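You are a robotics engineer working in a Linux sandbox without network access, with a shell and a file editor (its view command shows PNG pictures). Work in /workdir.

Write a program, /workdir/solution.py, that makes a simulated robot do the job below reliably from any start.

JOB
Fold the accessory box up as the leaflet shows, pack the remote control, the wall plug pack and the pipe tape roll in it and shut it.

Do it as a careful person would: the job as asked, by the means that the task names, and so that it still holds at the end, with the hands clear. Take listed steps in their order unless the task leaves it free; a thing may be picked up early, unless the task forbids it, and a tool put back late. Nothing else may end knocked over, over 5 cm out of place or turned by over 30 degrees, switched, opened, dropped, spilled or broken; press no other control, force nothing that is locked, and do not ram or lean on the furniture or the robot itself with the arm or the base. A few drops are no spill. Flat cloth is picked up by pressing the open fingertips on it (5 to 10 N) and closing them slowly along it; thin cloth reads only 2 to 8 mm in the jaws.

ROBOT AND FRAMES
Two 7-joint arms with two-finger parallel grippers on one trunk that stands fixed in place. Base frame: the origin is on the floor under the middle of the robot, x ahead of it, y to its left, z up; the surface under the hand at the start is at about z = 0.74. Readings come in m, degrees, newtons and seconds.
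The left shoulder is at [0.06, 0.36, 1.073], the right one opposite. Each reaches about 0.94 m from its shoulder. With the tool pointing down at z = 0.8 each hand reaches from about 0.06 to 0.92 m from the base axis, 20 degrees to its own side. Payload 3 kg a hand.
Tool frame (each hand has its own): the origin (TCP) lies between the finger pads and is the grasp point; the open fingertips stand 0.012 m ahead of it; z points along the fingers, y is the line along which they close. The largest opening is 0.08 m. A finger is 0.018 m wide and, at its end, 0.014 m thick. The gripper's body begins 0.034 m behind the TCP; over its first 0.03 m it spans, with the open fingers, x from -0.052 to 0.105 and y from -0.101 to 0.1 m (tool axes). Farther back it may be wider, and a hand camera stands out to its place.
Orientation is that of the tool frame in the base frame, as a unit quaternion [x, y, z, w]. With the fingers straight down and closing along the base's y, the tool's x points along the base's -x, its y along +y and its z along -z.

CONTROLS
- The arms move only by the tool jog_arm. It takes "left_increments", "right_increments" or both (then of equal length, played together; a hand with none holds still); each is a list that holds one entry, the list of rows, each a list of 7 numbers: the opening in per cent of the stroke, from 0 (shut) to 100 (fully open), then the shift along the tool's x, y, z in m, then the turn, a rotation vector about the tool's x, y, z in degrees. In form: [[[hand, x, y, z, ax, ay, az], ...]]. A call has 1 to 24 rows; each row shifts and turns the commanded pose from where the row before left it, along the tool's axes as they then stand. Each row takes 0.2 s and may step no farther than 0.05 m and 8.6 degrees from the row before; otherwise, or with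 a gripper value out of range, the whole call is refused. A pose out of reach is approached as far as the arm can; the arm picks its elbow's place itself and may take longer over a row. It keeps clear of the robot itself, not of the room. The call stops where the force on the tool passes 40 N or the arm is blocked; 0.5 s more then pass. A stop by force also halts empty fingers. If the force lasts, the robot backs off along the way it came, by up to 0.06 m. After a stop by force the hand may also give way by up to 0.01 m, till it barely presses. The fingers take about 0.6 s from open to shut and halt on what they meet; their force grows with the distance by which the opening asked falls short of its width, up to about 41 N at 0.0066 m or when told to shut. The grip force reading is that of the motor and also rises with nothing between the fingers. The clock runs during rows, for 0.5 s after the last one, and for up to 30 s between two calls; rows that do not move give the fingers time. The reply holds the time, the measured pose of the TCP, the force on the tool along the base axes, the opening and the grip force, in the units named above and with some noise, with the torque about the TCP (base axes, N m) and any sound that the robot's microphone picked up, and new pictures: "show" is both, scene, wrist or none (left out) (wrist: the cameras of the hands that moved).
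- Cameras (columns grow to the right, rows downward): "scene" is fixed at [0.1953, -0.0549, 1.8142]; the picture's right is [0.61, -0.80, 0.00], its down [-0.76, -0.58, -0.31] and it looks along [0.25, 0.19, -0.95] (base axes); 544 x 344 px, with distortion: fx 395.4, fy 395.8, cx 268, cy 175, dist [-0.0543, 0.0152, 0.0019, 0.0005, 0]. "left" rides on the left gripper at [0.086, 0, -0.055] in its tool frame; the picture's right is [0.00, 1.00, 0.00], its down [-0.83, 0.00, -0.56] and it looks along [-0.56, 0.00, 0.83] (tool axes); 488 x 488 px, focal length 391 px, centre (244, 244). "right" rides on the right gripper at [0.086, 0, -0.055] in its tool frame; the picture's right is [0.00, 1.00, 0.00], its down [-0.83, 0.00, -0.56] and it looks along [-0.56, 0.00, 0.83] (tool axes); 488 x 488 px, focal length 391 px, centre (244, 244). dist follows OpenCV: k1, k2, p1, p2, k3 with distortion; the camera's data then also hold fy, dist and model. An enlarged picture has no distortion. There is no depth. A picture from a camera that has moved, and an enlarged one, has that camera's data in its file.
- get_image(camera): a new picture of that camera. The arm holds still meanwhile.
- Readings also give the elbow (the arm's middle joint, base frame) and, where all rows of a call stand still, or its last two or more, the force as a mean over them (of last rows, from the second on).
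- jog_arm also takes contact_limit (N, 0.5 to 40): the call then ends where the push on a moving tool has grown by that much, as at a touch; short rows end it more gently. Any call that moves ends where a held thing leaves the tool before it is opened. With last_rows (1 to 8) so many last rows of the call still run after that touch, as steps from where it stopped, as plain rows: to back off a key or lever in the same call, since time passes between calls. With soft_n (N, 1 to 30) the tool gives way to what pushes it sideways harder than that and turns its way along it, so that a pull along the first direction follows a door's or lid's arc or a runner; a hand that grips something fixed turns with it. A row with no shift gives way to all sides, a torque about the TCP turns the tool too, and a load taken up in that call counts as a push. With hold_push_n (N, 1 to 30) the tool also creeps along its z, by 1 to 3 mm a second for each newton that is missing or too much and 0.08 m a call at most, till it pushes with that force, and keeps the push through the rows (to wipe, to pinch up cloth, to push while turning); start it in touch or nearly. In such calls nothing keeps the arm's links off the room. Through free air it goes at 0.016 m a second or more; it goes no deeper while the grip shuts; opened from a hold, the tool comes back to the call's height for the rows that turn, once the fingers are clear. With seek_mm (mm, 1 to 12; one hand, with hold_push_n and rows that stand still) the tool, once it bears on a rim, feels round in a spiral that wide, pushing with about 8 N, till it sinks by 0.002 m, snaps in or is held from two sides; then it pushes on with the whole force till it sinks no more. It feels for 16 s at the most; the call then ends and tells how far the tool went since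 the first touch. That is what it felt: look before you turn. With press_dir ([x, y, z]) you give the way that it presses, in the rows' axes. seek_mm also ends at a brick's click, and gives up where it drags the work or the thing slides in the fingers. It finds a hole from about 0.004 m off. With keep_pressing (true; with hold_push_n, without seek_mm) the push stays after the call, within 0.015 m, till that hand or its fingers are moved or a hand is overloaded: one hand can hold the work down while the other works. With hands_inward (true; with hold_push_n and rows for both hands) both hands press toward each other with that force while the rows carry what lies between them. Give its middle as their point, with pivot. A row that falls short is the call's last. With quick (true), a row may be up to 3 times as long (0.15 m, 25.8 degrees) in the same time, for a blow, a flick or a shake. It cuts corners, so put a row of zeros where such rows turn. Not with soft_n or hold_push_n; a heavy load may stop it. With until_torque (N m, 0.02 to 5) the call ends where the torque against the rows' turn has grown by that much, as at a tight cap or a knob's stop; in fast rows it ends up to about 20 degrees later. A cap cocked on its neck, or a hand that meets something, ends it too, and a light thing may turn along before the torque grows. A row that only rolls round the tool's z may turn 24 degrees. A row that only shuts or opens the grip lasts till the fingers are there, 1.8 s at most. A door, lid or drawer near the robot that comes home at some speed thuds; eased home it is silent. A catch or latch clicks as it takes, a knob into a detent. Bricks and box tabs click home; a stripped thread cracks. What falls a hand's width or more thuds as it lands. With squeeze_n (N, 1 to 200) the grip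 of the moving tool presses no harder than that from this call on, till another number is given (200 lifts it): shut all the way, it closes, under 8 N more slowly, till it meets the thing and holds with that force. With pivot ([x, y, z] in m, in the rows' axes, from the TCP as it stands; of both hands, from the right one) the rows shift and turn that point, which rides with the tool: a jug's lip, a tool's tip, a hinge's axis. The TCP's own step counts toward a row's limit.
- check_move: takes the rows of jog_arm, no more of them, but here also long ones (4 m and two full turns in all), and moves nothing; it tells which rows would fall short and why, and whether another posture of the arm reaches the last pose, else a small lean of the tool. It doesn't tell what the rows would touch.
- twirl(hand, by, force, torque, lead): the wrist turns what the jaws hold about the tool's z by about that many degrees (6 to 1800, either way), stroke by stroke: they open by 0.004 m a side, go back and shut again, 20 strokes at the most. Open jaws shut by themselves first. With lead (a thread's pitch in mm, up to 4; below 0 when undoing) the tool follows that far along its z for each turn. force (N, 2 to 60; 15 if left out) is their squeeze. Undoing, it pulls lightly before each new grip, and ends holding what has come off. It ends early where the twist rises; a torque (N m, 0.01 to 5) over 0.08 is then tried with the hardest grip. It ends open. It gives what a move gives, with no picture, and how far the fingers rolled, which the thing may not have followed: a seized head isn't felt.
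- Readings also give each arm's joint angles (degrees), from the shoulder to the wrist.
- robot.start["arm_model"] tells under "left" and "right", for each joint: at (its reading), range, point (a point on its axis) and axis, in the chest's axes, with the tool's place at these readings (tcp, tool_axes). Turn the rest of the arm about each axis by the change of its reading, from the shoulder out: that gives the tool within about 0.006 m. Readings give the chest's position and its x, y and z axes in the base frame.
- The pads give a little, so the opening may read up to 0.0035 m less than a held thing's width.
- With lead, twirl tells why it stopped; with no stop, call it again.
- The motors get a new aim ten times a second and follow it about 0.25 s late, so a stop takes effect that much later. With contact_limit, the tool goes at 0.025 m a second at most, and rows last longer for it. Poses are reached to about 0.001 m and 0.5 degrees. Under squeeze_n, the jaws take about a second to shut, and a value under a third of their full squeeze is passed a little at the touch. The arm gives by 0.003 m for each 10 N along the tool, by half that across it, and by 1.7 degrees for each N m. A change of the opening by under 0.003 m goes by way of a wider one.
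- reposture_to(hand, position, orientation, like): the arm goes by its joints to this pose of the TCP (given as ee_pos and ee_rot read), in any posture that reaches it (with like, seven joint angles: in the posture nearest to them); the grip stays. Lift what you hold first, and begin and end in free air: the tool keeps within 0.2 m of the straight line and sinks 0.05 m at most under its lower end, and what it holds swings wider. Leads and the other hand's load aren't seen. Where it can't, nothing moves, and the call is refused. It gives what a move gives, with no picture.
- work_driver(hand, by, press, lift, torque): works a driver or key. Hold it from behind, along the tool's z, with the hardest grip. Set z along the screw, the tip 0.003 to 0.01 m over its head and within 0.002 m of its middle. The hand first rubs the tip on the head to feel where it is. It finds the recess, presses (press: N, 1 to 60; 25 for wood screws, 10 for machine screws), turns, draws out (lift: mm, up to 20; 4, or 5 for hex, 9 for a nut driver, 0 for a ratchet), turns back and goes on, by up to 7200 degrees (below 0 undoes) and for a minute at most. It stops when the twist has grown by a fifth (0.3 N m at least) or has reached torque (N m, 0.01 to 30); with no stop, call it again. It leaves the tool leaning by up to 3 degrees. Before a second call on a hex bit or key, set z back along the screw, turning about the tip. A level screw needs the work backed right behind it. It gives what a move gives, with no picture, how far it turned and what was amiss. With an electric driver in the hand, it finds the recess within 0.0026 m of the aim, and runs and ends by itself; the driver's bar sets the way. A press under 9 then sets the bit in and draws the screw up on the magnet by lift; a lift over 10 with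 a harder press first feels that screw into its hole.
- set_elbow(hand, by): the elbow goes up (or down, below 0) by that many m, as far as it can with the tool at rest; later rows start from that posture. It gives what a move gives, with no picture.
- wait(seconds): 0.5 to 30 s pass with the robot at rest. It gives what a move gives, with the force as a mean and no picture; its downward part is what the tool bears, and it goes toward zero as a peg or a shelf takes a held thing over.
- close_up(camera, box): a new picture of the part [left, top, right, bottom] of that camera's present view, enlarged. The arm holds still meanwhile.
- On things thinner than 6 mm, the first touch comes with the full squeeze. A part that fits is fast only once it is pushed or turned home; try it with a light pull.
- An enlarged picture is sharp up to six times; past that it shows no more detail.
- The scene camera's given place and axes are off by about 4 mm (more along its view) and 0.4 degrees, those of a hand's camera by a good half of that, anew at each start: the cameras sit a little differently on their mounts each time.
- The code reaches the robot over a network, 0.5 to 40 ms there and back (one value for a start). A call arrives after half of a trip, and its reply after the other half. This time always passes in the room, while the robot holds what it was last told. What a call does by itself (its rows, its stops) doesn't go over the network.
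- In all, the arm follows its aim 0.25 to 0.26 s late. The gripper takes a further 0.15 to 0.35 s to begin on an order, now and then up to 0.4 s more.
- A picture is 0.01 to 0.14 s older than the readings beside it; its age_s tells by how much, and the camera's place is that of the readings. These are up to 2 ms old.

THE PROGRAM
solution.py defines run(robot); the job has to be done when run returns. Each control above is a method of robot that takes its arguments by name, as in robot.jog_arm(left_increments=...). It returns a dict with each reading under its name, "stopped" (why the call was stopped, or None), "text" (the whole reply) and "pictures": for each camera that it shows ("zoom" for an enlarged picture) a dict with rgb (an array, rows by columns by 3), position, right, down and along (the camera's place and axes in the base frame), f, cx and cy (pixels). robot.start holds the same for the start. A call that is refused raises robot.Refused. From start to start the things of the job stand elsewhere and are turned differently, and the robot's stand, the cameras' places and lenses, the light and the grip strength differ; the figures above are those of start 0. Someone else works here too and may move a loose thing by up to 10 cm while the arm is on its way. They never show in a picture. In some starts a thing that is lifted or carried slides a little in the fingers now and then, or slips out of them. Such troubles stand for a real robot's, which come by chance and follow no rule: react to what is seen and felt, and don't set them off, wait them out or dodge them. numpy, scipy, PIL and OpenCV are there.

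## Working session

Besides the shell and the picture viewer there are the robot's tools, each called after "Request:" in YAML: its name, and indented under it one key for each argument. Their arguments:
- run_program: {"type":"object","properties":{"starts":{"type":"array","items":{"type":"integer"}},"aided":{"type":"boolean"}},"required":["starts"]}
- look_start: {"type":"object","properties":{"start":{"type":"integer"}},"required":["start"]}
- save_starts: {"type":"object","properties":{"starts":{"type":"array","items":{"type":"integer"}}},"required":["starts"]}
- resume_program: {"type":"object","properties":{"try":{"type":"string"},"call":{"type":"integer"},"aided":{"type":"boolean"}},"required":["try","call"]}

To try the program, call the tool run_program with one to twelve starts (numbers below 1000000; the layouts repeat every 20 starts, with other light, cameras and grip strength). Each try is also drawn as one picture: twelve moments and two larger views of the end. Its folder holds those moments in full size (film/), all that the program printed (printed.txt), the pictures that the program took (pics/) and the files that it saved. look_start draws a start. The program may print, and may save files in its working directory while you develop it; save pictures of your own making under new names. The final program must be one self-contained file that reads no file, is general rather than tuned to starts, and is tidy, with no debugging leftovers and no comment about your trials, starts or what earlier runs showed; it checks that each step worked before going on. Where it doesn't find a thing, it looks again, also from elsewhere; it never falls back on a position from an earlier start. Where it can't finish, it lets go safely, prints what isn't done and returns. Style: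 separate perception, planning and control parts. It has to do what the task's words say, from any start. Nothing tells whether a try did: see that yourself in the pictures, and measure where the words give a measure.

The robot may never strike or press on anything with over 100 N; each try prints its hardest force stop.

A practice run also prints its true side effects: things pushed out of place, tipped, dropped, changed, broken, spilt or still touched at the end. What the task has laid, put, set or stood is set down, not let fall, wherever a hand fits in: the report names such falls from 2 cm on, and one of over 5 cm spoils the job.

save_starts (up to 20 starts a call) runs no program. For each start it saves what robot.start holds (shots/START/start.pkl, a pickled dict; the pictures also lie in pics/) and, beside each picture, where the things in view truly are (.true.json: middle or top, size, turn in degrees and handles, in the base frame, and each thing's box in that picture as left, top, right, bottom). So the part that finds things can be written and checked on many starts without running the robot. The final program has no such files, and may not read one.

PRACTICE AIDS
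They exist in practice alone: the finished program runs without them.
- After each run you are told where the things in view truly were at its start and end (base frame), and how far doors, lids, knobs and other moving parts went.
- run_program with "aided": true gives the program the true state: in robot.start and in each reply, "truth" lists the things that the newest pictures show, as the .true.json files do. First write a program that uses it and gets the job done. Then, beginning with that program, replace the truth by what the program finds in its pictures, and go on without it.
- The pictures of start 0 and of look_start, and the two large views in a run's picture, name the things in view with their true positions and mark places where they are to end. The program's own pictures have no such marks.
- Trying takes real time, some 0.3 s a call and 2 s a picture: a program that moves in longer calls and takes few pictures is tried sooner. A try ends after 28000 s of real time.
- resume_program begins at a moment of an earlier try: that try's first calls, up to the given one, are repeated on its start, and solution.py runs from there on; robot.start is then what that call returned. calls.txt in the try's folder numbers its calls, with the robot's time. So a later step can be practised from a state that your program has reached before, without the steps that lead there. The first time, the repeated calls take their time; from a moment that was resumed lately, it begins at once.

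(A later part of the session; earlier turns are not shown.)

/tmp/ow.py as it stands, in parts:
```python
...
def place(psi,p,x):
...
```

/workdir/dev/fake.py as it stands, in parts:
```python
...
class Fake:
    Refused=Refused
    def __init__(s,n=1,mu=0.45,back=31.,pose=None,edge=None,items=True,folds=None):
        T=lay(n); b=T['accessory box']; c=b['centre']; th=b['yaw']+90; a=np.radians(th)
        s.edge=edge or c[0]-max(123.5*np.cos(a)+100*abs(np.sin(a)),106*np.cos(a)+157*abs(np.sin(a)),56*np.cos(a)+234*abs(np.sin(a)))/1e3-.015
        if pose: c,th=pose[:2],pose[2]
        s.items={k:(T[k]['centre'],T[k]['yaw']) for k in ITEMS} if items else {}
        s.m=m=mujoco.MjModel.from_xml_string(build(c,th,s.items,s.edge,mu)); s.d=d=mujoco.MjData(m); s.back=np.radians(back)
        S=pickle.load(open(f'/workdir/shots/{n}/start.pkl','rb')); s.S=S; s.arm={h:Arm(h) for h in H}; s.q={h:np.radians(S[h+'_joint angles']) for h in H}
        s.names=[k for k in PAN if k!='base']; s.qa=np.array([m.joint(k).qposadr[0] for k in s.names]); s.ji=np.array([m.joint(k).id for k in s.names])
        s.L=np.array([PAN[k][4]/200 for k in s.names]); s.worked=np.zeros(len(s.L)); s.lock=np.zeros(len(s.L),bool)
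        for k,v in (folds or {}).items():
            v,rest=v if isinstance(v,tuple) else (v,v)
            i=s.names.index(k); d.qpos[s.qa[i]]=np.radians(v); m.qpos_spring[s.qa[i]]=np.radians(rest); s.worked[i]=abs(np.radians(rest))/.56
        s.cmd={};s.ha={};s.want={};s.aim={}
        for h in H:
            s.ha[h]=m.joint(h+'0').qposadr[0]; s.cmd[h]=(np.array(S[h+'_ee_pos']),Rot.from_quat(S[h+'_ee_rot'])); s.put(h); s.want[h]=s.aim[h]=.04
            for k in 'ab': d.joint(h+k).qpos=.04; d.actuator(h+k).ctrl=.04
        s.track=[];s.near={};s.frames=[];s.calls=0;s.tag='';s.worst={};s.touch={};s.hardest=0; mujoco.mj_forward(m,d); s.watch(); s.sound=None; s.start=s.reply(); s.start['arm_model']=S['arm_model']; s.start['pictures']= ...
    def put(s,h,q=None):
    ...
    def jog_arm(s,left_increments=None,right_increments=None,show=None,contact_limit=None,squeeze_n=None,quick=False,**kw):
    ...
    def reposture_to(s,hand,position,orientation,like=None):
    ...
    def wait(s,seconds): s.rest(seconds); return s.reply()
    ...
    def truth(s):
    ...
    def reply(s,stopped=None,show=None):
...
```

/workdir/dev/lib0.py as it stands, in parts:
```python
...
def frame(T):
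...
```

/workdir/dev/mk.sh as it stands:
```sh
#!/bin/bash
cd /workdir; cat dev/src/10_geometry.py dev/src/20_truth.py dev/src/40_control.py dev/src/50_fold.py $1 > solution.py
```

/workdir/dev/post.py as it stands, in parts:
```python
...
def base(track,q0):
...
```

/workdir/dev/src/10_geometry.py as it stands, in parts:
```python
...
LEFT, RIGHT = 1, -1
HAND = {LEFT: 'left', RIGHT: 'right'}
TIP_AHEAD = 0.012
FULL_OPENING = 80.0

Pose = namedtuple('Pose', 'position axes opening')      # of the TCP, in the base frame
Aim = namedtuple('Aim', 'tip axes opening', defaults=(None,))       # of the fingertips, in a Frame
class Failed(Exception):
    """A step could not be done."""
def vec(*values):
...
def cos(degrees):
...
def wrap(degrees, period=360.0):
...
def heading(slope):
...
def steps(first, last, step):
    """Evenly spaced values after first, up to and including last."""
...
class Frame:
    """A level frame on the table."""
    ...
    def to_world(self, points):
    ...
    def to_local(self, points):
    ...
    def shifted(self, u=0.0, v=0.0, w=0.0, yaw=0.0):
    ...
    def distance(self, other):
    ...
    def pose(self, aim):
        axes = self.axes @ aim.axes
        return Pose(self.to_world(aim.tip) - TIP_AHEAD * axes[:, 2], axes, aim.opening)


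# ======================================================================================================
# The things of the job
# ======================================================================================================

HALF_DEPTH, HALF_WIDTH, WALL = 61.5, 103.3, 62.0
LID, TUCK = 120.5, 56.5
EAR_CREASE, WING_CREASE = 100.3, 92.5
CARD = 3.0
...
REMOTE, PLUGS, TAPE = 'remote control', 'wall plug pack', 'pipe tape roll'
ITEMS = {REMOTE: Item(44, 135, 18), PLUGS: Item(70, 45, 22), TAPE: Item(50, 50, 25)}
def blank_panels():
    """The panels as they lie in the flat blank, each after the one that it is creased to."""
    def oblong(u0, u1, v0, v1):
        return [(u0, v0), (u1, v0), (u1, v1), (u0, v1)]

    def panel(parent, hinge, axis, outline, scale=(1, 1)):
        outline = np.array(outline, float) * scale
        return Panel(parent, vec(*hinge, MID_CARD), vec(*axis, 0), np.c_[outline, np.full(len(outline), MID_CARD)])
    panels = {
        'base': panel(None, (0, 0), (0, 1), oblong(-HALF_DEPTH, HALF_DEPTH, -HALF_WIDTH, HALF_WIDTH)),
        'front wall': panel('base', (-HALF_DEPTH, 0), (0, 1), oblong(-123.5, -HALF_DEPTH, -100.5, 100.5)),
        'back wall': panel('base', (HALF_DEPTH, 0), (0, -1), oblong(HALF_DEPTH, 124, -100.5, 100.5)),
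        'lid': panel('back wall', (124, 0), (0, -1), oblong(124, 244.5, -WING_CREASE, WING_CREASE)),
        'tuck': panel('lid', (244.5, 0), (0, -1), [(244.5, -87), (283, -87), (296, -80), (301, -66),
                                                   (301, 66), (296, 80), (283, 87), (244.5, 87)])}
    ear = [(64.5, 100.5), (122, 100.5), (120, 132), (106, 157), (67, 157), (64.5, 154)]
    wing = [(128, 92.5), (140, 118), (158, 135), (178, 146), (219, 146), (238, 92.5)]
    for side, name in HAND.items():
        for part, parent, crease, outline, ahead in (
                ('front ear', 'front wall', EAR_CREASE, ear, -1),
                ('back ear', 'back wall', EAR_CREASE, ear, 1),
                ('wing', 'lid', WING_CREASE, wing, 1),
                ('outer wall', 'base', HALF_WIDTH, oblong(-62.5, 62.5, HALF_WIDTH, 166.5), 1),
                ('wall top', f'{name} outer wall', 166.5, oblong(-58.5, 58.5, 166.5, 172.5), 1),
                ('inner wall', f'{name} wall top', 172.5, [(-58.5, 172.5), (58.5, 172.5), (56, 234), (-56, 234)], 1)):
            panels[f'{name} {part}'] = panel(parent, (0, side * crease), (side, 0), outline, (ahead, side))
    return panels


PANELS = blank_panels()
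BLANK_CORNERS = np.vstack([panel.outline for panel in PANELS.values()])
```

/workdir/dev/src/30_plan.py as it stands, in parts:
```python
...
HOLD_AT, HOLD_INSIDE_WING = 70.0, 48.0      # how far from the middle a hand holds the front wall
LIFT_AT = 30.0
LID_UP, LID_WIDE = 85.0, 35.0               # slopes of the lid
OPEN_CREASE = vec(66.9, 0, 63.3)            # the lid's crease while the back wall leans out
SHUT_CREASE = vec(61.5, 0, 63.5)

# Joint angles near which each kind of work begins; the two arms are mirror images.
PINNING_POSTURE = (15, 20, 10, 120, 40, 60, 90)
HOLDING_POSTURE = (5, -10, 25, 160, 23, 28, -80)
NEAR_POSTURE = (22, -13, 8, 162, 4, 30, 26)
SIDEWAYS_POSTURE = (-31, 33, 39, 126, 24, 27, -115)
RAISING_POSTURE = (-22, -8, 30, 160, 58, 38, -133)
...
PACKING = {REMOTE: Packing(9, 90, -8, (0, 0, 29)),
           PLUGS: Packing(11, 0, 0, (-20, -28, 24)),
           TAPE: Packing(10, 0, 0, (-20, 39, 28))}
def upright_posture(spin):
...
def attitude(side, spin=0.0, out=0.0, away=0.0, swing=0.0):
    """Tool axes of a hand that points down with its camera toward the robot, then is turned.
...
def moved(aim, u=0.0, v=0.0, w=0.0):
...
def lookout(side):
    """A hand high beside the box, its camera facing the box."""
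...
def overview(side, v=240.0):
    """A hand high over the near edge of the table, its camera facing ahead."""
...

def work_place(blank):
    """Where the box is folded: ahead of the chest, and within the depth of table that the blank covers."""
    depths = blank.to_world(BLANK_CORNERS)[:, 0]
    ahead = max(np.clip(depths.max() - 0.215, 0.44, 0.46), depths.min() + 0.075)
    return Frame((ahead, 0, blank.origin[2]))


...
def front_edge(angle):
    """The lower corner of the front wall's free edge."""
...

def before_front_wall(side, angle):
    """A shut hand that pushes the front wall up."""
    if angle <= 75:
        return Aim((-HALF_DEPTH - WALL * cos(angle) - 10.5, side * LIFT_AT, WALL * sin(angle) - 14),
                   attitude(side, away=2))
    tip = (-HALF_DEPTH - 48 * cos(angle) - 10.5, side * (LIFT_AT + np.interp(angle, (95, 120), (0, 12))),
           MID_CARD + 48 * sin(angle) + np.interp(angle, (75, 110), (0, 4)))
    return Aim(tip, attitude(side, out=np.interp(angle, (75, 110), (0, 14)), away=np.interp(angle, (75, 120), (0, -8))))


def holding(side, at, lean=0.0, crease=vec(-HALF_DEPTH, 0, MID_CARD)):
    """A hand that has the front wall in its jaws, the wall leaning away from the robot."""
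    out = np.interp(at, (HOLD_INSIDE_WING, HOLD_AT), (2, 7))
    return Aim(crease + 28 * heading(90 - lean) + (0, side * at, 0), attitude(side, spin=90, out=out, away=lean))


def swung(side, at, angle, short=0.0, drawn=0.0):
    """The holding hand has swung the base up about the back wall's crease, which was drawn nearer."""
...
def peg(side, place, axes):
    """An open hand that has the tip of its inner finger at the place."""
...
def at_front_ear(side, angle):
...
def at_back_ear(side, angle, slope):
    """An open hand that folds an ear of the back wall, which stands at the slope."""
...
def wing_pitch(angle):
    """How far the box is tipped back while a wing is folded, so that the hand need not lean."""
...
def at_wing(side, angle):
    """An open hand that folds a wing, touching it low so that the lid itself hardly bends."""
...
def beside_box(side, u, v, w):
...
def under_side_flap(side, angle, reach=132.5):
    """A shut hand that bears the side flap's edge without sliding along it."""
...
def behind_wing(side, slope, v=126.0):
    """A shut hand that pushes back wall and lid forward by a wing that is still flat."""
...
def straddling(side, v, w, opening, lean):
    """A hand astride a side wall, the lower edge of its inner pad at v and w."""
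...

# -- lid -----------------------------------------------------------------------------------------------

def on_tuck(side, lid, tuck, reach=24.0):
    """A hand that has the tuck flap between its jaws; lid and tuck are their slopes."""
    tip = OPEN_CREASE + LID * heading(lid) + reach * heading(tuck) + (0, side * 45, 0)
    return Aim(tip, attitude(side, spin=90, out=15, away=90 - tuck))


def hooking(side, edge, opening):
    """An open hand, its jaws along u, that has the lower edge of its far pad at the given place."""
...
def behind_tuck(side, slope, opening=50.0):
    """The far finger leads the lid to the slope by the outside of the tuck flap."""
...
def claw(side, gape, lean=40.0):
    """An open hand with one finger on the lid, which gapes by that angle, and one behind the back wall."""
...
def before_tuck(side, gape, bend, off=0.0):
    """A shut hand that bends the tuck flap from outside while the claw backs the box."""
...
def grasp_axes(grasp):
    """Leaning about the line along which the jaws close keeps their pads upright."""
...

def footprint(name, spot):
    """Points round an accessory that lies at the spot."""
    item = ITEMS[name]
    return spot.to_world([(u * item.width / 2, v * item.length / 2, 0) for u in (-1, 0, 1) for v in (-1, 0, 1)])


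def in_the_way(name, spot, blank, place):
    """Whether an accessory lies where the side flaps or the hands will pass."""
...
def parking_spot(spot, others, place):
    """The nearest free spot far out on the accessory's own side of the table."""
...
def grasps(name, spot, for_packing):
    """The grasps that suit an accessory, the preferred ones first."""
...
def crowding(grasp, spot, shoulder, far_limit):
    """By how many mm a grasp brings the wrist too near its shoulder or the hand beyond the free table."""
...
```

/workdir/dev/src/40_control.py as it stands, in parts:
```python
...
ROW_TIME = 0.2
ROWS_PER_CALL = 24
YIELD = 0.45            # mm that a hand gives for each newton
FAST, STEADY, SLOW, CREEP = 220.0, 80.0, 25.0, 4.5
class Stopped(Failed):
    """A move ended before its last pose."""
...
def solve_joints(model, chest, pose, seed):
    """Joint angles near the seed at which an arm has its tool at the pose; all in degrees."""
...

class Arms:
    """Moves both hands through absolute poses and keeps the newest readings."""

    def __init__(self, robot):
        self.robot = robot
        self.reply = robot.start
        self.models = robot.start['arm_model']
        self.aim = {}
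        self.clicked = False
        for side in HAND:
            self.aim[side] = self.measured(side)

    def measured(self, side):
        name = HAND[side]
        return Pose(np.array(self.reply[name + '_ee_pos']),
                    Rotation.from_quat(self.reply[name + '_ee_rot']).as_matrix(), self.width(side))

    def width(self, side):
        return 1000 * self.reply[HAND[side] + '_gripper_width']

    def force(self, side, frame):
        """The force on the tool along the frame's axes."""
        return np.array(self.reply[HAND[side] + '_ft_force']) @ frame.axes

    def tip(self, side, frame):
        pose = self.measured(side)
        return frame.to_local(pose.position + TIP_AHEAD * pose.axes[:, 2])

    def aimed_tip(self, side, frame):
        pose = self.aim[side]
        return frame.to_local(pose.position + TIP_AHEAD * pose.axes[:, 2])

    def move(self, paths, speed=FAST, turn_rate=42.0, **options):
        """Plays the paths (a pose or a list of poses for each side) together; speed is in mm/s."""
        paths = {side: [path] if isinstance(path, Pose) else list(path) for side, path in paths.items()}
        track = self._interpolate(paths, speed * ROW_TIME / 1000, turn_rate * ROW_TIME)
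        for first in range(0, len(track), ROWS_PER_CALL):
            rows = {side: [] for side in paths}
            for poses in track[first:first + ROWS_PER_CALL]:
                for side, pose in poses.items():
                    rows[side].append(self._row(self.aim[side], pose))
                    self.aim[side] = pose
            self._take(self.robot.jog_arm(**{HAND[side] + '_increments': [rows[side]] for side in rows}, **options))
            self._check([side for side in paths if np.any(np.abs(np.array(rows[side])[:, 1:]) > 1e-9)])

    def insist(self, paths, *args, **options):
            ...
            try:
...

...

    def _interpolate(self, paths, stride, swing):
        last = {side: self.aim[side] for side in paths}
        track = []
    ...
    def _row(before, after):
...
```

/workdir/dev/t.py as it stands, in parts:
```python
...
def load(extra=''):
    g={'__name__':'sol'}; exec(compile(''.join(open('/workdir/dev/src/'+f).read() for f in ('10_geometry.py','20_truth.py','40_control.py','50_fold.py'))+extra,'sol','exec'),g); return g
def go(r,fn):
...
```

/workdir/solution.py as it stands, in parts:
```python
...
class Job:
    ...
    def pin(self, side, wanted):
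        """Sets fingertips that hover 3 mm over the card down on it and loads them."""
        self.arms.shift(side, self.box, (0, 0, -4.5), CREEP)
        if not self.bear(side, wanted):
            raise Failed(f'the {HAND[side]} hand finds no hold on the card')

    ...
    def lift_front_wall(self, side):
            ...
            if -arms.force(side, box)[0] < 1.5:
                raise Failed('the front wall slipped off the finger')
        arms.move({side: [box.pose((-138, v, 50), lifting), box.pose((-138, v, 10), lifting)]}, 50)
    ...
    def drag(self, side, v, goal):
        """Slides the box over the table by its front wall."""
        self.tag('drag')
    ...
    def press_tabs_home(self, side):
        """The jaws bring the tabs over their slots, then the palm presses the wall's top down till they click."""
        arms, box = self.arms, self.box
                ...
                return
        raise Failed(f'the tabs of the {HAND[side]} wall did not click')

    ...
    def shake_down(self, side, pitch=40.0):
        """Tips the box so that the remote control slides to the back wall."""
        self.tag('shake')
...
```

```bash
cd /workdir/dev; python - <<'EOF'
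s=open('src/40_control.py').read()
a=s.index('class Arms:'); b=s.index('    def _interpolate(')
new='''class Arms:
    """Moves both hands through aims that are given in a frame, and keeps the newest readings."""

    def __init__(self, robot):
        self.robot = robot
        self.reply = robot.start
        self.models = robot.start['arm_model']
        self.chest = np.array(robot.start['chest position'])
        self.command = {side: self.measured(side) for side in HAND}
        self.trail = {side: [] for side in HAND}
        self.clicked = False

    def measured(self, side):
        name = HAND[side]
        return Pose(np.array(self.reply[name + '_ee_pos']),
                    Rotation.from_quat(self.reply[name + '_ee_rot']).as_matrix(), self.width(side))

    def width(self, side):
        return 1000 * self.reply[HAND[side] + '_gripper_width']

    def force(self, side, frame):
        """The force on the tool along the frame's axes."""
        return np.array(self.reply[HAND[side] + '_ft_force']) @ frame.axes

    def tip(self, side, frame):
        return frame.aim(self.measured(side)).tip

    def aim(self, side, frame):
        return frame.aim(self.command[side])

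    def shoulder(self, side):
        return self.chest + self.models[HAND[side]]['point'][1]

    def move(self, frame, paths, speed=FAST, turn_rate=42.0, **options):
        """Plays the paths (an aim or a list of aims for each side) together; speed is in mm/s."""
        paths = {side: [frame.pose(aim) for aim in ([path] if isinstance(path, Aim) else path)]
                 for side, path in paths.items()}
        track = self._interpolate(paths, speed * ROW_TIME / 1000, turn_rate * ROW_TIME)
        for first in range(0, len(track), ROWS_PER_CALL):
            rows = {side: [] for side in paths}
            for poses in track[first:first + ROWS_PER_CALL]:
                for side, pose in poses.items():
                    rows[side].append(self._row(self.command[side], pose))
                    self.trail[side].append(pose)
                    self.command[side] = pose
            self._take(self.robot.jog_arm(**{HAND[side] + '_increments': [rows[side]] for side in rows}, **options))
            self._check([side for side in paths if np.any(np.abs(np.array(rows[side])[:, 1:]) > 1e-9)])

    def insist(self, frame, side, path, speed=FAST, **options):
        """A move of jaws that work on springy card, which may come and go between them."""
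        for _ in range(3):
            try:
                return self.move(frame, {side: path}, speed, **options)
            except Slipped:
                path = path if isinstance(path, Aim) else path[-1]
        return self.move(frame, {side: path}, speed, **options)

    def touch(self, frame, side, path, speed, limit):
        """Moves till the hand meets something, and tells whether it did."""
        try:
            self.move(frame, {side: path}, speed, contact_limit=limit)
        except Slipped:
            raise
        except Stopped:
            if not self.reply['stopped']:
                raise
            return True
        return False

    def shift(self, frame, side, by, speed=SLOW):
        self.insist(frame, side, moved(self.aim(side, frame), *by), speed)

    def settle(self, frame, side, tip, speed=SLOW):
        """Takes out what a free hand's fingertips are off the given place."""
        self.shift(frame, side, np.asarray(tip, float) - self.tip(side, frame), speed)

    def bear(self, frame, side, wanted, within=2.5, speed=10.0, until_click=False):
        """Shifts a hand that is in touch till the force on it is the wanted one."""
        for _ in range(6):
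            missing = np.asarray(wanted, float) - self.force(side, frame)
            if np.linalg.norm(missing) < within or until_click and self.clicked:
                return True
            self.shift(frame, side, np.clip(-0.9 * YIELD * missing, -8, 8), speed)
        return False

    def unload(self, frame, side, rise, speed=15.0):
        """Lets a hand give way to the force on it and rise a little."""
        self.shift(frame, side, self.force(side, frame) * YIELD + (0, 0, rise), speed)

    def jaws(self, side, opening, rows=3):
        self.insist(ROOM, side, [self.aim(side, ROOM)._replace(opening=opening)] * rows)

    def reposture(self, frame, side, aim, seed):
        pose = frame.pose(aim)
        like = solve_joints(self.models[HAND[side]], self.chest, pose, seed)
        self._take(self.robot.reposture_to(hand=HAND[side], position=pose.position.tolist(), like=like.tolist(),
                                           orientation=Rotation.from_matrix(pose.axes).as_quat().tolist()))
        self.command[side] = pose._replace(opening=self.command[side].opening)
        self.trail[side] = [self.command[side]]
        self._check([side])

    def back_out(self, side, height):
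        """Takes a hand back along the way it came, till its fingertips are above the height."""
        here, trail = self.measured(side), self.trail[side]
        if not trail:
            return
        gaps = [np.linalg.norm(pose.position - here.position) for pose in trail]
        last = max(index for index, gap in enumerate(gaps) if gap < min(gaps) + 0.003)
        way = []
        for pose in trail[last::-1]:
            way.append(ROOM.aim(pose)._replace(opening=None))
            if way[-1].tip[2] > 1000 * height:
                break
        self.insist(ROOM, side, way, STEADY)

    def rest(self, seconds=0.5):
        self._take(self.robot.wait(seconds=seconds))

    def pictures(self):
        """The reply that holds a picture of each camera, taken with both hands at rest."""
        self.move(ROOM, {side: [self.aim(side, ROOM)] * 2 for side in HAND}, show='both')
        return self.reply

    def _take(self, reply):
        self.reply = reply
        self.clicked = self.clicked or 'click' in reply['text']

    def _check(self, sides):
        """Raises Stopped where the call was stopped or a hand is farther off than its load explains."""
        if self.reply['stopped']:
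            for side in HAND:
                self.command[side] = self.measured(side)._replace(opening=self.command[side].opening)
            raise (Slipped if 'left the tool' in self.reply['stopped'] else Stopped)(self.reply['stopped'])
        for side in sides:
            now, command = self.measured(side), self.command[side]
            load = np.linalg.norm(self.reply[HAND[side] + '_ft_force'])
            off = 1000 * np.linalg.norm(now.position - command.position)
            askew = np.degrees(Rotation.from_matrix(now.axes.T @ command.axes).magnitude())
            if off > 4.0 + 0.7 * load or askew > 4.0:
                self.command[side] = now._replace(opening=command.opening)
                raise Stopped(f'the {HAND[side]} hand fell short by {off:.0f} mm and {askew:.0f} degrees')

'''
s=s[:a]+new+s[b:]
s=s.replace("last = {side: self.aim[side] for side in paths}","last = {side: self.command[side] for side in paths}")
open('src/40_control.py','w').write(s)
s=open('src/10_geometry.py').read()
s=s.replace('''        return Pose(self.to_world(aim.tip) - TIP_AHEAD * axes[:, 2], axes, aim.opening)

''','''        return Pose(self.to_world(aim.tip) - TIP_AHEAD * axes[:, 2], axes, aim.opening)

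    def aim(self, pose):
        return Aim(self.to_local(pose.position + TIP_AHEAD * pose.axes[:, 2]), self.axes.T @ pose.axes, pose.opening)


ROOM = Frame((0, 0, 0))
TABLE = Frame((0.46, 0, 0.74))              # about the middle of the table, till the blank is found

''')
open('src/10_geometry.py','w').write(s)
s=open('src/30_plan.py').read()
s=s.replace("    out = np.interp(at, (HOLD_INSIDE_WING, HOLD_AT), (2, 7))\n","    out = 7 if at > (HOLD_AT + HOLD_INSIDE_WING) / 2 else 2\n")
open('src/30_plan.py','w').write(s)
EOF
python -c "
import pickle,numpy as np
S=pickle.load(open('/workdir/shots/1/start.pkl','rb')); m=S['arm_model']['left']; print({k:np.round(v,3).tolist() for k,v in m.items()})"; cat kin.py
```

```text
import numpy as np, pickle
from scipy.spatial.transform import Rotation as Rot
S0=pickle.load(open('/workdir/shots/0/start.pkl','rb'))
def rod(a,t):
    K=np.array([[0,-a[2],a[1]],[a[2],0,-a[0]],[-a[1],a[0],0]]); return np.eye(3)+np.sin(t)*K+(1-np.cos(t))*K@K
class Kin:
    def __init__(s,hand,start=S0):
        m=start['arm_model'][hand]; o=np.array([0,0,1.073])
        s.at=np.radians(m['at']); s.lim=np.radians(m['range']); s.pt=np.array(m['point'])+o; s.ax=np.array(m['axis']); s.ax/=np.linalg.norm(s.ax,axis=1)[:,None]
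        s.tcp=np.array(m['tcp'])+o; s.R0=Rot.from_matrix(np.array(m['tool_axes']).T).as_matrix()
    def fk(s,q):
        R=np.eye(3); t=np.zeros(3); P=[];Z=[];T=[]
        for i in range(7):
            P.append(R@s.pt[i]+t); Z.append(R@s.ax[i])
            Ri=rod(s.ax[i],q[i]-s.at[i]); t=t+R@(s.pt[i]-Ri@s.pt[i]); R=R@Ri; T.append((R,t))
        return R@s.tcp+t,R@s.R0,np.array(P),np.array(Z),T
    def relax(s,q,rate=.05):
        pp,RR,P,Z,_=s.fk(q); J=np.vstack([np.cross(Z,pp-P).T,0.3*Z.T]); n=np.linalg.svd(J)[2][-1]
        g=-(q-np.radians([20,15,10,130,0,30,0]))*[1,.2,1,0,.3,0,.05]
        return q+n*np.clip(rate*4*(n@g),-rate,rate)
    def ik(s,p,R,q0,margin=np.radians(3),n=60,pull=0.0):
        q=np.array(q0,float); lo,hi=s.lim[:,0]+margin,s.lim[:,1]-margin
        for it in range(n):
            pp,RR,P,Z,_=s.fk(q); e=np.r_[p-pp,0.3*Rot.from_matrix(R@RR.T).as_rotvec()]
            if np.linalg.norm(e)<2e-4: return q,True
            J=np.vstack([np.cross(Z,pp-P).T,0.3*Z.T]); free=np.ones(7,bool)
            for k in range(3):
                Jf=J*free; dq=Jf.T@np.linalg.solve(Jf@Jf.T+1e-4*np.eye(6),e)
                bad=((q<=lo)&(dq<0))|((q>=hi)&(dq>0))
                if not bad.any(): break
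                free&=~bad
            dq*=min(1,0.3/max(1e-9,abs(dq).max())); q=np.clip(q+dq,lo,hi)
        return q,False
if __name__=='__main__':
    np.set_printoptions(precision=3,suppress=True,linewidth=200)
    k=Kin('right')
    for q in ([30.9,21.6,6.9,154.7,-32.4,4.5,67.0],[20.4,72.4,11.8,28.2,2.0,111.3,24.4],[0,0,0,0,0,0,0]):
        p,R,P,Z,_=k.fk(np.radians(q)); print(p); 
    print(P,Z,R)
    k=Kin('left'); p,R,P,Z,_=k.fk(np.zeros(7)); print(p,P,Z,R)Traceback (most recent call last):
  File "<string>", line 3, in <module>
    S=pickle.load(open('/workdir/shots/1/start.pkl','rb')); m=S['arm_model']['left']; print({k:np.round(v,3).tolist() for k,v in m.items()})
                                                                                               ~~~~~~~~^^^^^
    return _wrapfunc(a, 'round', decimals=decimals, out=out)
    return _wrapit(obj, method, *args, **kwds)
    result = getattr(arr, method)(*args, **kwds)
numpy._core._exceptions._UFuncOutputCastingError: Cannot cast ufunc 'multiply' output from dtype('float64') to dtype('bool') with casting rule 'same_kind'
```

```bash
cd /workdir/dev; python -c "
import pickle,numpy as np
S=pickle.load(open('/workdir/shots/1/start.pkl','rb')); m=S['arm_model']['left']; print(m)"
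```

```text
{'at': [11.53, 11.32, 6.04, 115.95, -1.49, 52.8, 18.33], 'range': [[-164.0, 164.0], [-99.0, 99.0], [-164.0, 164.0], [6.0, 174.0], [-164.0, 164.0], [-33.0, 179.0], [-209.0, 119.0]], 'point': [[0.06, 0.36, 0.0], [0.06, 0.36, 0.0], [0.1208, 0.3476, 0.3099], [0.1979, 0.323, 0.2938], [0.5362, 0.2131, 0.1273], [0.5362, 0.2131, 0.1273], [0.6197, 0.1854, 0.0203]], 'axis': [[0.0, 0.0, -1.0], [0.1998, 0.9798, 0.0], [-0.1923, 0.0392, -0.9805], [0.2997, 0.9538, -0.0206], [-0.7561, 0.2507, 0.6046], [0.3147, 0.9492, 0.0], [0.0, 0.0, 1.0]], 'slides': [False, False, False, False, False, False, False], 'tcp': [0.6197, 0.1854, -0.0797], 'tool_axes': [[-1.0, 0.0002, 0.0], [0.0002, 1.0, 0.0], [0.0, 0.0, -1.0]]}
```

```bash
cd /workdir/dev; cat > src/50_fold.py <<'EOF'
# ======================================================================================================
# The job
# ======================================================================================================

class Job:
    """The steps of the job, with what is known of the box and the accessories."""

    def __init__(self, robot):
        self.arms = Arms(robot)
        self.eyes = Eyes()
        self.box = TABLE
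        self.folds = dict.fromkeys(PANELS, 0.0)
        self.spots = {}
        self.far_limit = 0.0
        self.place = None
        self.felt_table = False
        self.first = None
        self.holder, self.hold_at = None, HOLD_AT
        self.carrier = None

    # -- helpers ---------------------------------------------------------------------------------------

    def go(self, paths, speed=FAST, **options):
        self.arms.move(self.box, paths, speed, **options)

    def jump(self, side, aim, posture):
        self.arms.reposture(self.box, side, aim, posture)

    def attempt(self, step, *args, tries=3):
        """Runs a step; where it fails, the hands back out and it is run again."""
        for _ in range(tries - 1):
            try:
                return step(*args)
            except Failed:
                self.withdraw()
        return step(*args)

    def withdraw(self):
        """Frees each hand but the one that holds the box, which sets the box down."""
        for side in HAND:
            if side != self.holder:
                if self.arms.width(side) > self.arms.command[side].opening + 1:
                    self.arms.jaws(side, self.arms.width(side) + 20)
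                self.arms.back_out(side, self.box.origin[2] + 0.12)
        if self.holder:
            self.arms.insist(self.box, self.holder, self.tipping(0), SLOW)

    def require(self, panel, least):
        if self.folds[panel] < least:
            raise Failed(f'the {panel} stands at {self.folds[panel]:.0f} degrees')

    # -- looking ---------------------------------------------------------------------------------------

    def go_to_lookout(self, side):
        self.arms.reposture(Frame(self.box.origin), side, lookout(side), upright_posture(90))
        self.arms.jaws(side, FULL_OPENING, rows=1)

    def survey(self):
        """Finds the blank and the accessories from two places for each hand."""
        for side in HAND:
            self.arms.reposture(TABLE, side, overview(side), upright_posture(0))
        self.arms.move(TABLE, {side: overview(side) for side in HAND})
        wide = self.arms.pictures()
        self.box = self.eyes.find_blank(wide, self.box.origin[2])
        for side in HAND:
            self.go_to_lookout(side)
        near = self.arms.pictures()
        self.box = self.eyes.calibrate([wide, near], self.box, self.folds, not self.felt_table)
        self.far_limit = max(self.far_limit, self.box.to_world(BLANK_CORNERS)[:, 0].max())
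        self.place = work_place(self.box, self.far_limit)
        for name in ITEMS:
            self.spots[name] = self.eyes.find_item([wide, near], name, self.box, self.folds)

    def look(self, expected=()):
        """Measures where the box is and how the panels stand whose angles are expected."""
        self.folds.update(expected)
        seen, self.folds = self.eyes.fit_box(self.arms.pictures(), self.box, self.folds, list(expected))
        if self.holder:
            aside = self.box.to_local(seen.origin)[1]
            self.box = self.box.shifted(v=aside)
            self.hold_at -= self.holder * aside
        else:
            self.box = seen

    # -- front wall ------------------------------------------------------------------------------------

    def fold_front_wall(self):
        self.survey()
        for name in ITEMS:
            if in_the_way(name, self.spots[name], self.box, self.place):
                self.move_aside(name)
        side = LEFT if self.box.yaw > 0 else RIGHT
        self.first, planned = -side, self.box
        self.jump(-side, moved(pinning_base(-side, 200), -8, -side * 180), PINNING_POSTURE)
        self.jump(side, at_front_edge(side, 120), NEAR_POSTURE)
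        self.go({side: at_front_edge(side, 60), -side: pinning_base(-side, 60)})
        self.look({'front wall': self.folds['front wall']})
        if self.box.distance(planned) > 15:
            raise Failed('the blank was moved')
        if not self.felt_table:
            self.feel_table(side)
        self.pry_front_wall(side)
        self.push_front_wall(side)
        self.go_to_lookout(-side)
        self.jump(side, over_front_wall(side, -80, 100, 150), HOLDING_POSTURE)
        self.look({'front wall': 67})
        self.require('front wall', 56)

    def feel_table(self, side):
        over = moved(at_front_edge(side, 9), u=53)
        self.go({side: [moved(over, w=30), over]}, STEADY)
        if not self.arms.touch(self.box, side, moved(over, w=-12), CREEP, 3):
            raise Failed('no card is felt under the hand')
        self.box = self.box.shifted(w=self.arms.tip(side, self.box)[2] - CARD - FINGER_CORNER)
        self.place = Frame((*self.place.origin[:2], self.box.origin[2]))
        self.felt_table = True
        self.go({side: [moved(over, w=10), at_front_edge(side, 19)]}, STEADY)

    def pin(self, side, force):
        """Sets fingertips that hover 3 mm over the card down on it and loads them."""
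        self.arms.shift(self.box, side, (0, 0, -4.5), CREEP)
        if not self.arms.bear(self.box, side, force):
            raise Failed(f'the {HAND[side]} hand finds no hold on the card')

    def pry_front_wall(self, side, push=17.0):
        """A finger presses on the wall's cut edge and lifts it by friction, while the other hand pins the base."""
        arms = self.arms
        self.go({side: at_front_edge(side, 5), -side: pinning_base(-side, 12)}, STEADY)
        arms.settle(self.box, side, (-136, side * LIFT_AT, 2.0), 10)
        arms.settle(self.box, side, (-130.5, side * LIFT_AT, 1.0), CREEP)
        self.pin(-side, (7, 0, 25))
        for _ in range(8):
            felt = -arms.force(side, self.box)[0]
            if felt > push - 1:
                break
            arms.shift(self.box, side, (np.clip((push - felt) * YIELD, 0.3, 2 if felt < 3 else 4), 0, 0),
                       2 if felt < 3 else 5)
        self.box = self.box.shifted(u=arms.tip(side, self.box)[0] + HALF_DEPTH + WALL + HALF_FINGER)
        angles = (0, 8, 14, 20, 28, 37, 46, 54)
        for reached, angle in zip(angles, angles[1:]):
            inward = heading(-reached)
            missing = push + arms.force(side, self.box) @ inward
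            arms.shift(self.box, side, front_edge(angle) - front_edge(reached) + inward * np.clip(0.4 * missing, -2, 2), 10)
            if -arms.force(side, self.box)[0] < 1.5:
                raise Failed('the front wall slipped off the finger')
        self.go({side: [at_front_edge(side, 50), at_front_edge(side, 10)]}, 50)

    def push_front_wall(self, side):
        self.go({side: [before_front_wall(side, angle) for angle in steps(20, 120, 5)]}, 35)
        self.arms.rest(3.5)
        self.go({side: [before_front_wall(side, 100), moved(at_front_edge(side, 50), u=26)]}, 50)
        self.arms.unload(self.box, -side, 3)
        self.go({side: moved(at_front_edge(side, 130), 18, side * 30), -side: moved(pinning_base(-side, 160), 12, -side * 150)})

    # -- holding the box -------------------------------------------------------------------------------

    def tipping(self, pitch):
        return tipping(self.holder, self.hold_at, pitch)

    def check_hold(self, side, part):
        if not 1.2 < self.arms.width(side) < 4.5:
            raise Failed(f'the {HAND[side]} hand does not have the {part} in its jaws')

    def grip_leaning_wall(self, side):
        """Takes hold of the front wall, which still leans out, and sets it upright."""
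        angle = self.folds['front wall']
        gap = CARD + 34 * abs(cos(angle))
        upright = holding(side, HOLD_AT)

        def astride(share, opening):
            return moved(upright, u=-45 * cos(angle) * share)._replace(opening=opening)
        self.go({side: moved(astride(1, gap + 30), w=80)})
        self.go({side: astride(1, None)}, STEADY)
        self.arms.jaws(side, gap + 3, rows=2)
        self.arms.insist(self.box, side, [astride(share, gap * share) for share in (0.75, 0.5, 0.25, 0, 0, 0)])
        self.check_hold(side, 'front wall')
        self.holder, self.hold_at = side, HOLD_AT
        self.folds['front wall'] = 89

    def take_front_wall(self, side):
        """The hand takes the upright front wall, over from the other hand where that has it."""
        at = HOLD_INSIDE_WING if self.folds[f'{HAND[side]} wing'] > 45 else HOLD_AT
        self.jump(side, over_front_wall(side, -95, 170, 150), HOLDING_POSTURE)
        self.go({side: [over_front_wall(side, -95, at, 110, 36), over_front_wall(side, -HALF_DEPTH, at, 85), holding(side, at)]})
        self.arms.jaws(side, 0, rows=5)
        self.check_hold(side, 'front wall')
        if self.holder:
            self.leave_front_wall()
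        self.holder, self.hold_at = side, at

    def leave_front_wall(self):
        side, self.holder = self.holder, None
        self.arms.jaws(side, 36)
        self.go({side: [over_front_wall(side, -HALF_DEPTH, self.hold_at, 73), over_front_wall(side, -100, self.hold_at, 85),
                        over_front_wall(side, -100, 170, 130)]})

    def drag(self, goal):
        """Slides the box over the table by its front wall."""
        self.box = goal
        self.go({self.holder: self.tipping(0)}, STEADY, turn_rate=20)

    # -- back wall -------------------------------------------------------------------------------------

    def fold_back_wall(self):
        """The other hand pins the back wall while the base is swung up and over about its crease."""
        arms, side, at = self.arms, self.holder, self.hold_at
        self.jump(-side, pinning_back(-side, 150, 160, 200), upright_posture(180))
        self.go({-side: pinning_back(-side, 114, 80, 60)})
        self.go({-side: pinning_back(-side, 114, 80, 11.5)}, STEADY)
        self.pin(-side, (0, 0, 16))
        self.go({side: [swung(side, at, angle, np.interp(angle, (70, 100), (0, 5))) for angle in steps(0, 100, 5)]}, 60)
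        arms.unload(self.box, -side, 3)
        self.go({-side: [pinning_back(-side, *tip) for tip in ((150, 80, 40), (200, 200, 120), (200, 330, 200))]})
        self.go({side: [swung(side, at, angle, np.interp(angle, (112, 128), (5, 1))) for angle in steps(100, 128, 4)]}, 50)
        reached = 128
        while reached < 152 and np.linalg.norm(arms.force(side, self.box)) < 22:
            self.go({side: [swung(side, at, reached + 4), swung(side, at, reached + 8)]}, 30)
            reached += 8
        arms.rest(6)
        self.go({side: [swung(side, at, angle, 0, np.interp(angle, (100, 135), (25, 0))) for angle in steps(reached, 0, 6)]}, STEADY)
        self.drag(self.place)
        self.go_to_lookout(-side)
        self.look({'back wall': 68})
        self.require('back wall', 55)

    # -- ears ------------------------------------------------------------------------------------------

    def fold_ears(self, side):
        front, back = f'{HAND[side]} front ear', f'{HAND[side]} back ear'
        if self.folds[front] < LEAST_EAR:
            self.fold_front_ear(side)
        if self.folds[back] < LEAST_EAR:
            self.fold_back_ear(side)
        self.go_to_lookout(side)
        self.look({front: 91, back: 88, 'back wall': self.folds['back wall']})
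        self.require(front, LEAST_EAR)
        self.require(back, LEAST_EAR)

    def fold_front_ear(self, side, final=163.0):
        self.jump(side, moved(at_front_ear(side, -12), w=114), NEAR_POSTURE)
        self.go({side: [moved(at_front_ear(side, -12), w=74), at_front_ear(side, -12)]})
        self.go({side: [at_front_ear(side, angle) for angle in steps(-12, final, 10)]}, 50)
        self.arms.rest(3.5)
        self.go({side: [at_front_ear(side, angle) for angle in steps(final, 70, 20)] + [moved(at_front_ear(side, 70), w=64)]}, STEADY)

    def fold_back_ear(self, side, final=160.0, pitch=8.0):
        slope = self.folds['back wall'] - pitch
        self.jump(side, moved(at_back_ear(side, -20, slope), v=side * 90, w=45), SIDEWAYS_POSTURE)
        self.go({side: at_back_ear(side, -20, slope), -side: self.tipping(pitch)})
        self.go({side: [at_back_ear(side, angle, slope) for angle in steps(-20, final, 8)]}, 50)
        self.arms.rest(3.5)
        self.go({side: [at_back_ear(side, 110, slope), peg(side, (12, side * 128, 50), attitude(side, away=-5)),
                        peg(side, (0, side * 180, 120), attitude(side))]}, STEADY)
        self.go({-side: self.tipping(0)}, STEADY)

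    # -- side walls ------------------------------------------------------------------------------------

    def fold_side_wall(self, side):
        self.raise_side_flap(side)
        self.roll_inner_wall(side)
        self.press_tabs_home(side)
        self.arms.jaws(side, 26)
        self.go({side: [astride_side_wall(side, 90), moved(astride_side_wall(side, 140), v=side * 70)]})
        self.go({-side: self.tipping(0)}, 20)
        self.folds.update({f'{HAND[side]} {part}': angle for part, angle in LOCKED_SIDE.items()})
        self.go_to_lookout(side)
        self.look({'back wall': 85, 'lid': 0})
        self.require('back wall', 78)

    def raise_side_flap(self, side):
        """The box is tipped so that a finger gets under the flap, and is set down on that finger."""
        def lift(last):
            self.go({side: [under_side_flap(side, angle) for angle in steps(17.5, last, 4)]}, 60)
        beside = beside_box(side, -47, 256, 30)
        self.jump(side, beside_box(side, -47, 270, 130), RAISING_POSTURE)
        self.go({side: beside, -side: [self.tipping(pitch) for pitch in steps(0, 40, 8)]}, 2 * STEADY)
        self.go({side: under_side_flap(side, 17.5)}, STEADY)
        self.go({-side: [self.tipping(pitch) for pitch in steps(40, 0, 8)]}, 60)
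        self.go({-side: moved(self.tipping(0), w=-5)}, 10)
        if self.folds['back wall'] < 78:
            lift(60)
            way = [beside_box(side, -47, 265, 70), beside_box(side, 0, 255, 150)]
            self.go({side: [under_side_flap(side, 45), under_side_flap(side, 30), *way,
                            behind_wing(side, 60, 190), behind_wing(side, 60)]})
            self.go({side: [behind_wing(side, slope) for slope in steps(60, 97, 8)]}, STEADY)
            self.go({side: [behind_wing(side, 70), behind_wing(side, 70, 190)]}, STEADY)
            self.go({side: [*way[::-1], beside, under_side_flap(side, 17.5)]})
        lift(85)

    def roll_inner_wall(self, side):
        """One finger stays behind the outer wall while the other leads the inner wall over and down."""
        arms, box = self.arms, self.box
        self.go({side: [straddling(side, 137, 104, opening, 15) for opening in (14, 28, 42, 56)]})
        self.go({side: [straddling(side, v, w, 56, 15) for v, w in ((120, 105), (100, 104), (82, 96), (68, 83))]}, 60)
        self.go({side: [straddling(side, v, w, 56, 15) for v, w in ((60, 68), (56, 56))]}, 40)
        arms.insist(box, side, [straddling(side, *way) for way in ((59, 45, 50, 12), (66, 35, 42, 8), (76, 28, 31, 4))], 20)
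        arms.insist(box, side, [straddling(side, 84, 27, 22, 0)] * 2, 20)

    def press_tabs_home(self, side):
        """The jaws bring the tabs over their slots, then the palm presses the wall's top down till they click."""
        arms, box = self.arms, self.box
        arms.clicked = False
        for _ in range(3):
            arms.insist(box, side, [astride_side_wall(side, 26, opening) for opening in (12, 3, 3, 3, 3)], 20)
            arms.jaws(side, 8)
            arms.shift(box, side, (0, 0, -9), 6)
            for push in (22, 28, 32):
                if not arms.clicked:
                    arms.bear(box, side, (0, 0, push), within=4, speed=6, until_click=True)
                if not arms.clicked:
                    arms.insist(box, side, [moved(arms.aim(side, box), u) for u in (-2.5, 2.5, 0)], 6)
            arms.unload(box, side, 1, 20)
            if arms.clicked:
                return
        raise Failed(f'the tabs of the {HAND[side]} wall did not click')

    # -- wings and lid ---------------------------------------------------------------------------------

    def fold_wing(self, side):
        def sweep(angles, speed):
            self.go({side: [at_wing(side, angle) for angle in angles],
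                     -side: [self.tipping(wing_pitch(angle)) for angle in angles]}, speed)
        wing = f'{HAND[side]} wing'
        self.jump(side, moved(at_wing(side, -20), v=side * 90), SIDEWAYS_POSTURE)
        self.go({side: at_wing(side, -20)})
        sweep(steps(-20, 180, 8), 50)
        self.arms.rest(2)
        sweep(steps(180, 75, 15), STEADY)
        self.go({side: peg(side, (0, side * 190, 160), attitude(side)), -side: self.tipping(0)})
        self.go_to_lookout(side)
        self.look({wing: 95, 'lid': 0})
        self.require(wing, 87)

    def open_lid_wide(self, side, first=LID_UP - 7, last=-8.0):
        """Bends the lid back by its tuck flap, which folds the flap too."""
        def tuck(lid):
            return np.interp(lid, (last, first), (last + 100, first))
        home = self.box
        self.drag(home.shifted(u=-np.clip(300 - 1000 * (self.far_limit - home.origin[0]), 0, 50)))
        above = on_tuck(side, first, first, 85)._replace(opening=FULL_OPENING)
        self.jump(side, moved(above, v=side * 100), HOLDING_POSTURE)
        self.go({side: [above, on_tuck(side, first, first)]})
        self.arms.jaws(side, 0, rows=6)
        self.check_hold(side, 'tuck flap')
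        self.go({side: [on_tuck(side, lid, tuck(lid)) for lid in steps(first, last, 6)]}, 60)
        self.arms.rest(3.5)
        self.go({side: [on_tuck(side, lid, tuck(last)) for lid in steps(last, LID_WIDE, 8)]}, STEADY)
        self.arms.jaws(side, 40)
        above = on_tuck(side, LID_WIDE, tuck(last), 85)
        self.go({side: [above, moved(above, v=side * 150)]})
        self.drag(home)
        self.leave_front_wall()
        for hand in HAND:
            self.go_to_lookout(hand)
        self.look({'lid': -46, 'tuck': 56})
        self.require('tuck', 40)

    # -- accessories -----------------------------------------------------------------------------------

    def best_grasp(self, name, for_packing):
        """The grasp to use, and by how much it is crowded."""
        spot = self.spots[name]
        return min(((grasp, crowding(grasp, spot, self.arms.shoulder(grasp.side), self.far_limit))
                    for grasp in grasps(name, spot, for_packing)), key=lambda choice: choice[1])

    def pick_up(self, name, for_packing):
        arms = self.arms
        for _ in range(5):
            planned = self.spots[name]
            grasp, _ = self.best_grasp(name, for_packing)
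            side, level = grasp.side, Frame(planned.origin)
            arms.reposture(level, side, over_item(grasp, 130), upright_posture(grasp.spin))
            arms.move(level, {side: over_item(grasp, 70, FULL_OPENING)})
            spot = self.spots[name] = self.eyes.find_item([arms.pictures()], name, self.box, self.folds, planned)
            if spot.distance(planned) > 15 or abs(wrap(spot.yaw - planned.yaw, 180)) > 10:
                arms.move(level, {side: over_item(grasp, 130)})
                continue
            level = Frame(spot.origin, wrap(spot.yaw - planned.yaw, 180))
            arms.move(level, {side: over_item(grasp, 34)})
            if not arms.touch(level, side, over_item(grasp, grip_height(name)), SLOW, 6):
                arms.jaws(side, 0, rows=5)
                if abs(arms.width(side) - grasp.width) < 4:
                    self.carrier = side
                    arms.move(level, {side: over_item(grasp, 45)}, STEADY)
                    return grasp, level
                arms.jaws(side, FULL_OPENING)
            arms.move(level, {side: over_item(grasp, 130)})
        raise Failed(f'the {name} could not be picked up')

    def move_aside(self, name):
        """Lays an accessory down far out on its side of the table."""
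        arms = self.arms
        grasp, level = self.pick_up(name, False)
        side = grasp.side
        spot = parking_spot(self.spots[name], [self.spots[other] for other in self.spots if other != name], self.place)
        level = Frame(spot.origin, level.yaw)
        arms.move(level, {side: over_item(grasp, 45)}, 1.5 * STEADY)
        arms.move(level, {side: over_item(grasp, grip_height(name) + 6)}, STEADY)
        arms.touch(level, side, over_item(grasp, grip_height(name) - 1), 6, 3)
        arms.jaws(side, FULL_OPENING)
        self.carrier, self.spots[name] = None, spot
        arms.move(level, {side: over_item(grasp, 130)})

    def pack(self, name):
        arms = self.arms
        if self.best_grasp(name, True)[1] > 0:
            self.move_aside(name)
        grasp, _ = self.pick_up(name, True)
        side = grasp.side
        way_in, way_down, way_out = packing_ways(side, name)
        self.go({side: way_in}, 0.7 * FAST)
        self.go({side: way_down}, 50)
        arms.jaws(side, grasp.width + 5)
        self.carrier = None
        self.go({side: way_out}, 1.5 * STEADY)
        if name == REMOTE:
            self.shake_down(side)
        self.go_to_lookout(side)
        self.look()
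        self.spots.pop(name)

    def shake_down(self, side, pitch=40.0):
        """Tips the box so that the remote control slides to the back wall."""
        self.take_front_wall(side)
        self.go({side: [self.tipping(angle) for angle in (*steps(0, pitch, 8), *steps(pitch, 0, 8))]}, 60)
        self.leave_front_wall()

    # -- shutting --------------------------------------------------------------------------------------

    def bring_lid_forward(self, side, last=142.0):
        """Pushes the wide open lid over by its tuck flap, so that it comes to rest leaning forward."""
        self.take_front_wall(-side)
        start = hooking(side, vec(192, 0, 157), 60)
        self.jump(side, moved(start, v=side * 100, w=60), HOLDING_POSTURE)
        self.go({side: [moved(start, w=60), start]})
        self.go({side: [behind_tuck(side, slope) for slope in steps(33, 80, 5)]}, 50)
        self.leave_front_wall()
        self.go_to_lookout(-side)
        self.go({side: [behind_tuck(side, slope) for slope in steps(80, last, 5)]}, 50)
        self.arms.rest(3)
        self.go({side: [behind_tuck(side, slope, 70) for slope in steps(last, 100, 6)]
                 + [moved(behind_tuck(side, 100, 70), w=60)]}, STEADY)
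        self.go_to_lookout(side)
        self.look({'lid': 18, 'tuck': 56})
        self.require('lid', 5)

    def shut_lid(self, side):
        """One hand draws the lid down and backs the box, the other steers the tuck flap behind the front wall."""
        arms, other = self.arms, -side
        waiting = before_tuck(other, 32, 50)._replace(tip=vec(-85, other * 180, 120))
        self.jump(other, waiting, NEAR_POSTURE)
        self.jump(side, moved(claw(side, 85, 30), w=90), HOLDING_POSTURE)
        self.go({side: claw(side, 85), other: waiting})
        self.go({side: [claw(side, gape) for gape in steps(85, 34, 5)]}, 50)
        self.go({other: [before_tuck(other, 32, 50, 30), before_tuck(other, 32, 50, 8)]}, STEADY)
        self.go({other: [before_tuck(other, 32, bend) for bend in steps(50, 114, 5)]}, 30)
        for gape, bend in ((28, 112), (25, 110), (22, 106)):
            self.go({side: claw(side, gape + 2), other: before_tuck(other, gape, bend)}, 15)
        if sum(arms.force(hand, self.box)[2] for hand in HAND) > 12:
            raise Failed('the tuck flap landed on the front wall')
        arms.shift(self.box, other, (-25, 0, 10), 40)
        self.go({other: waiting})
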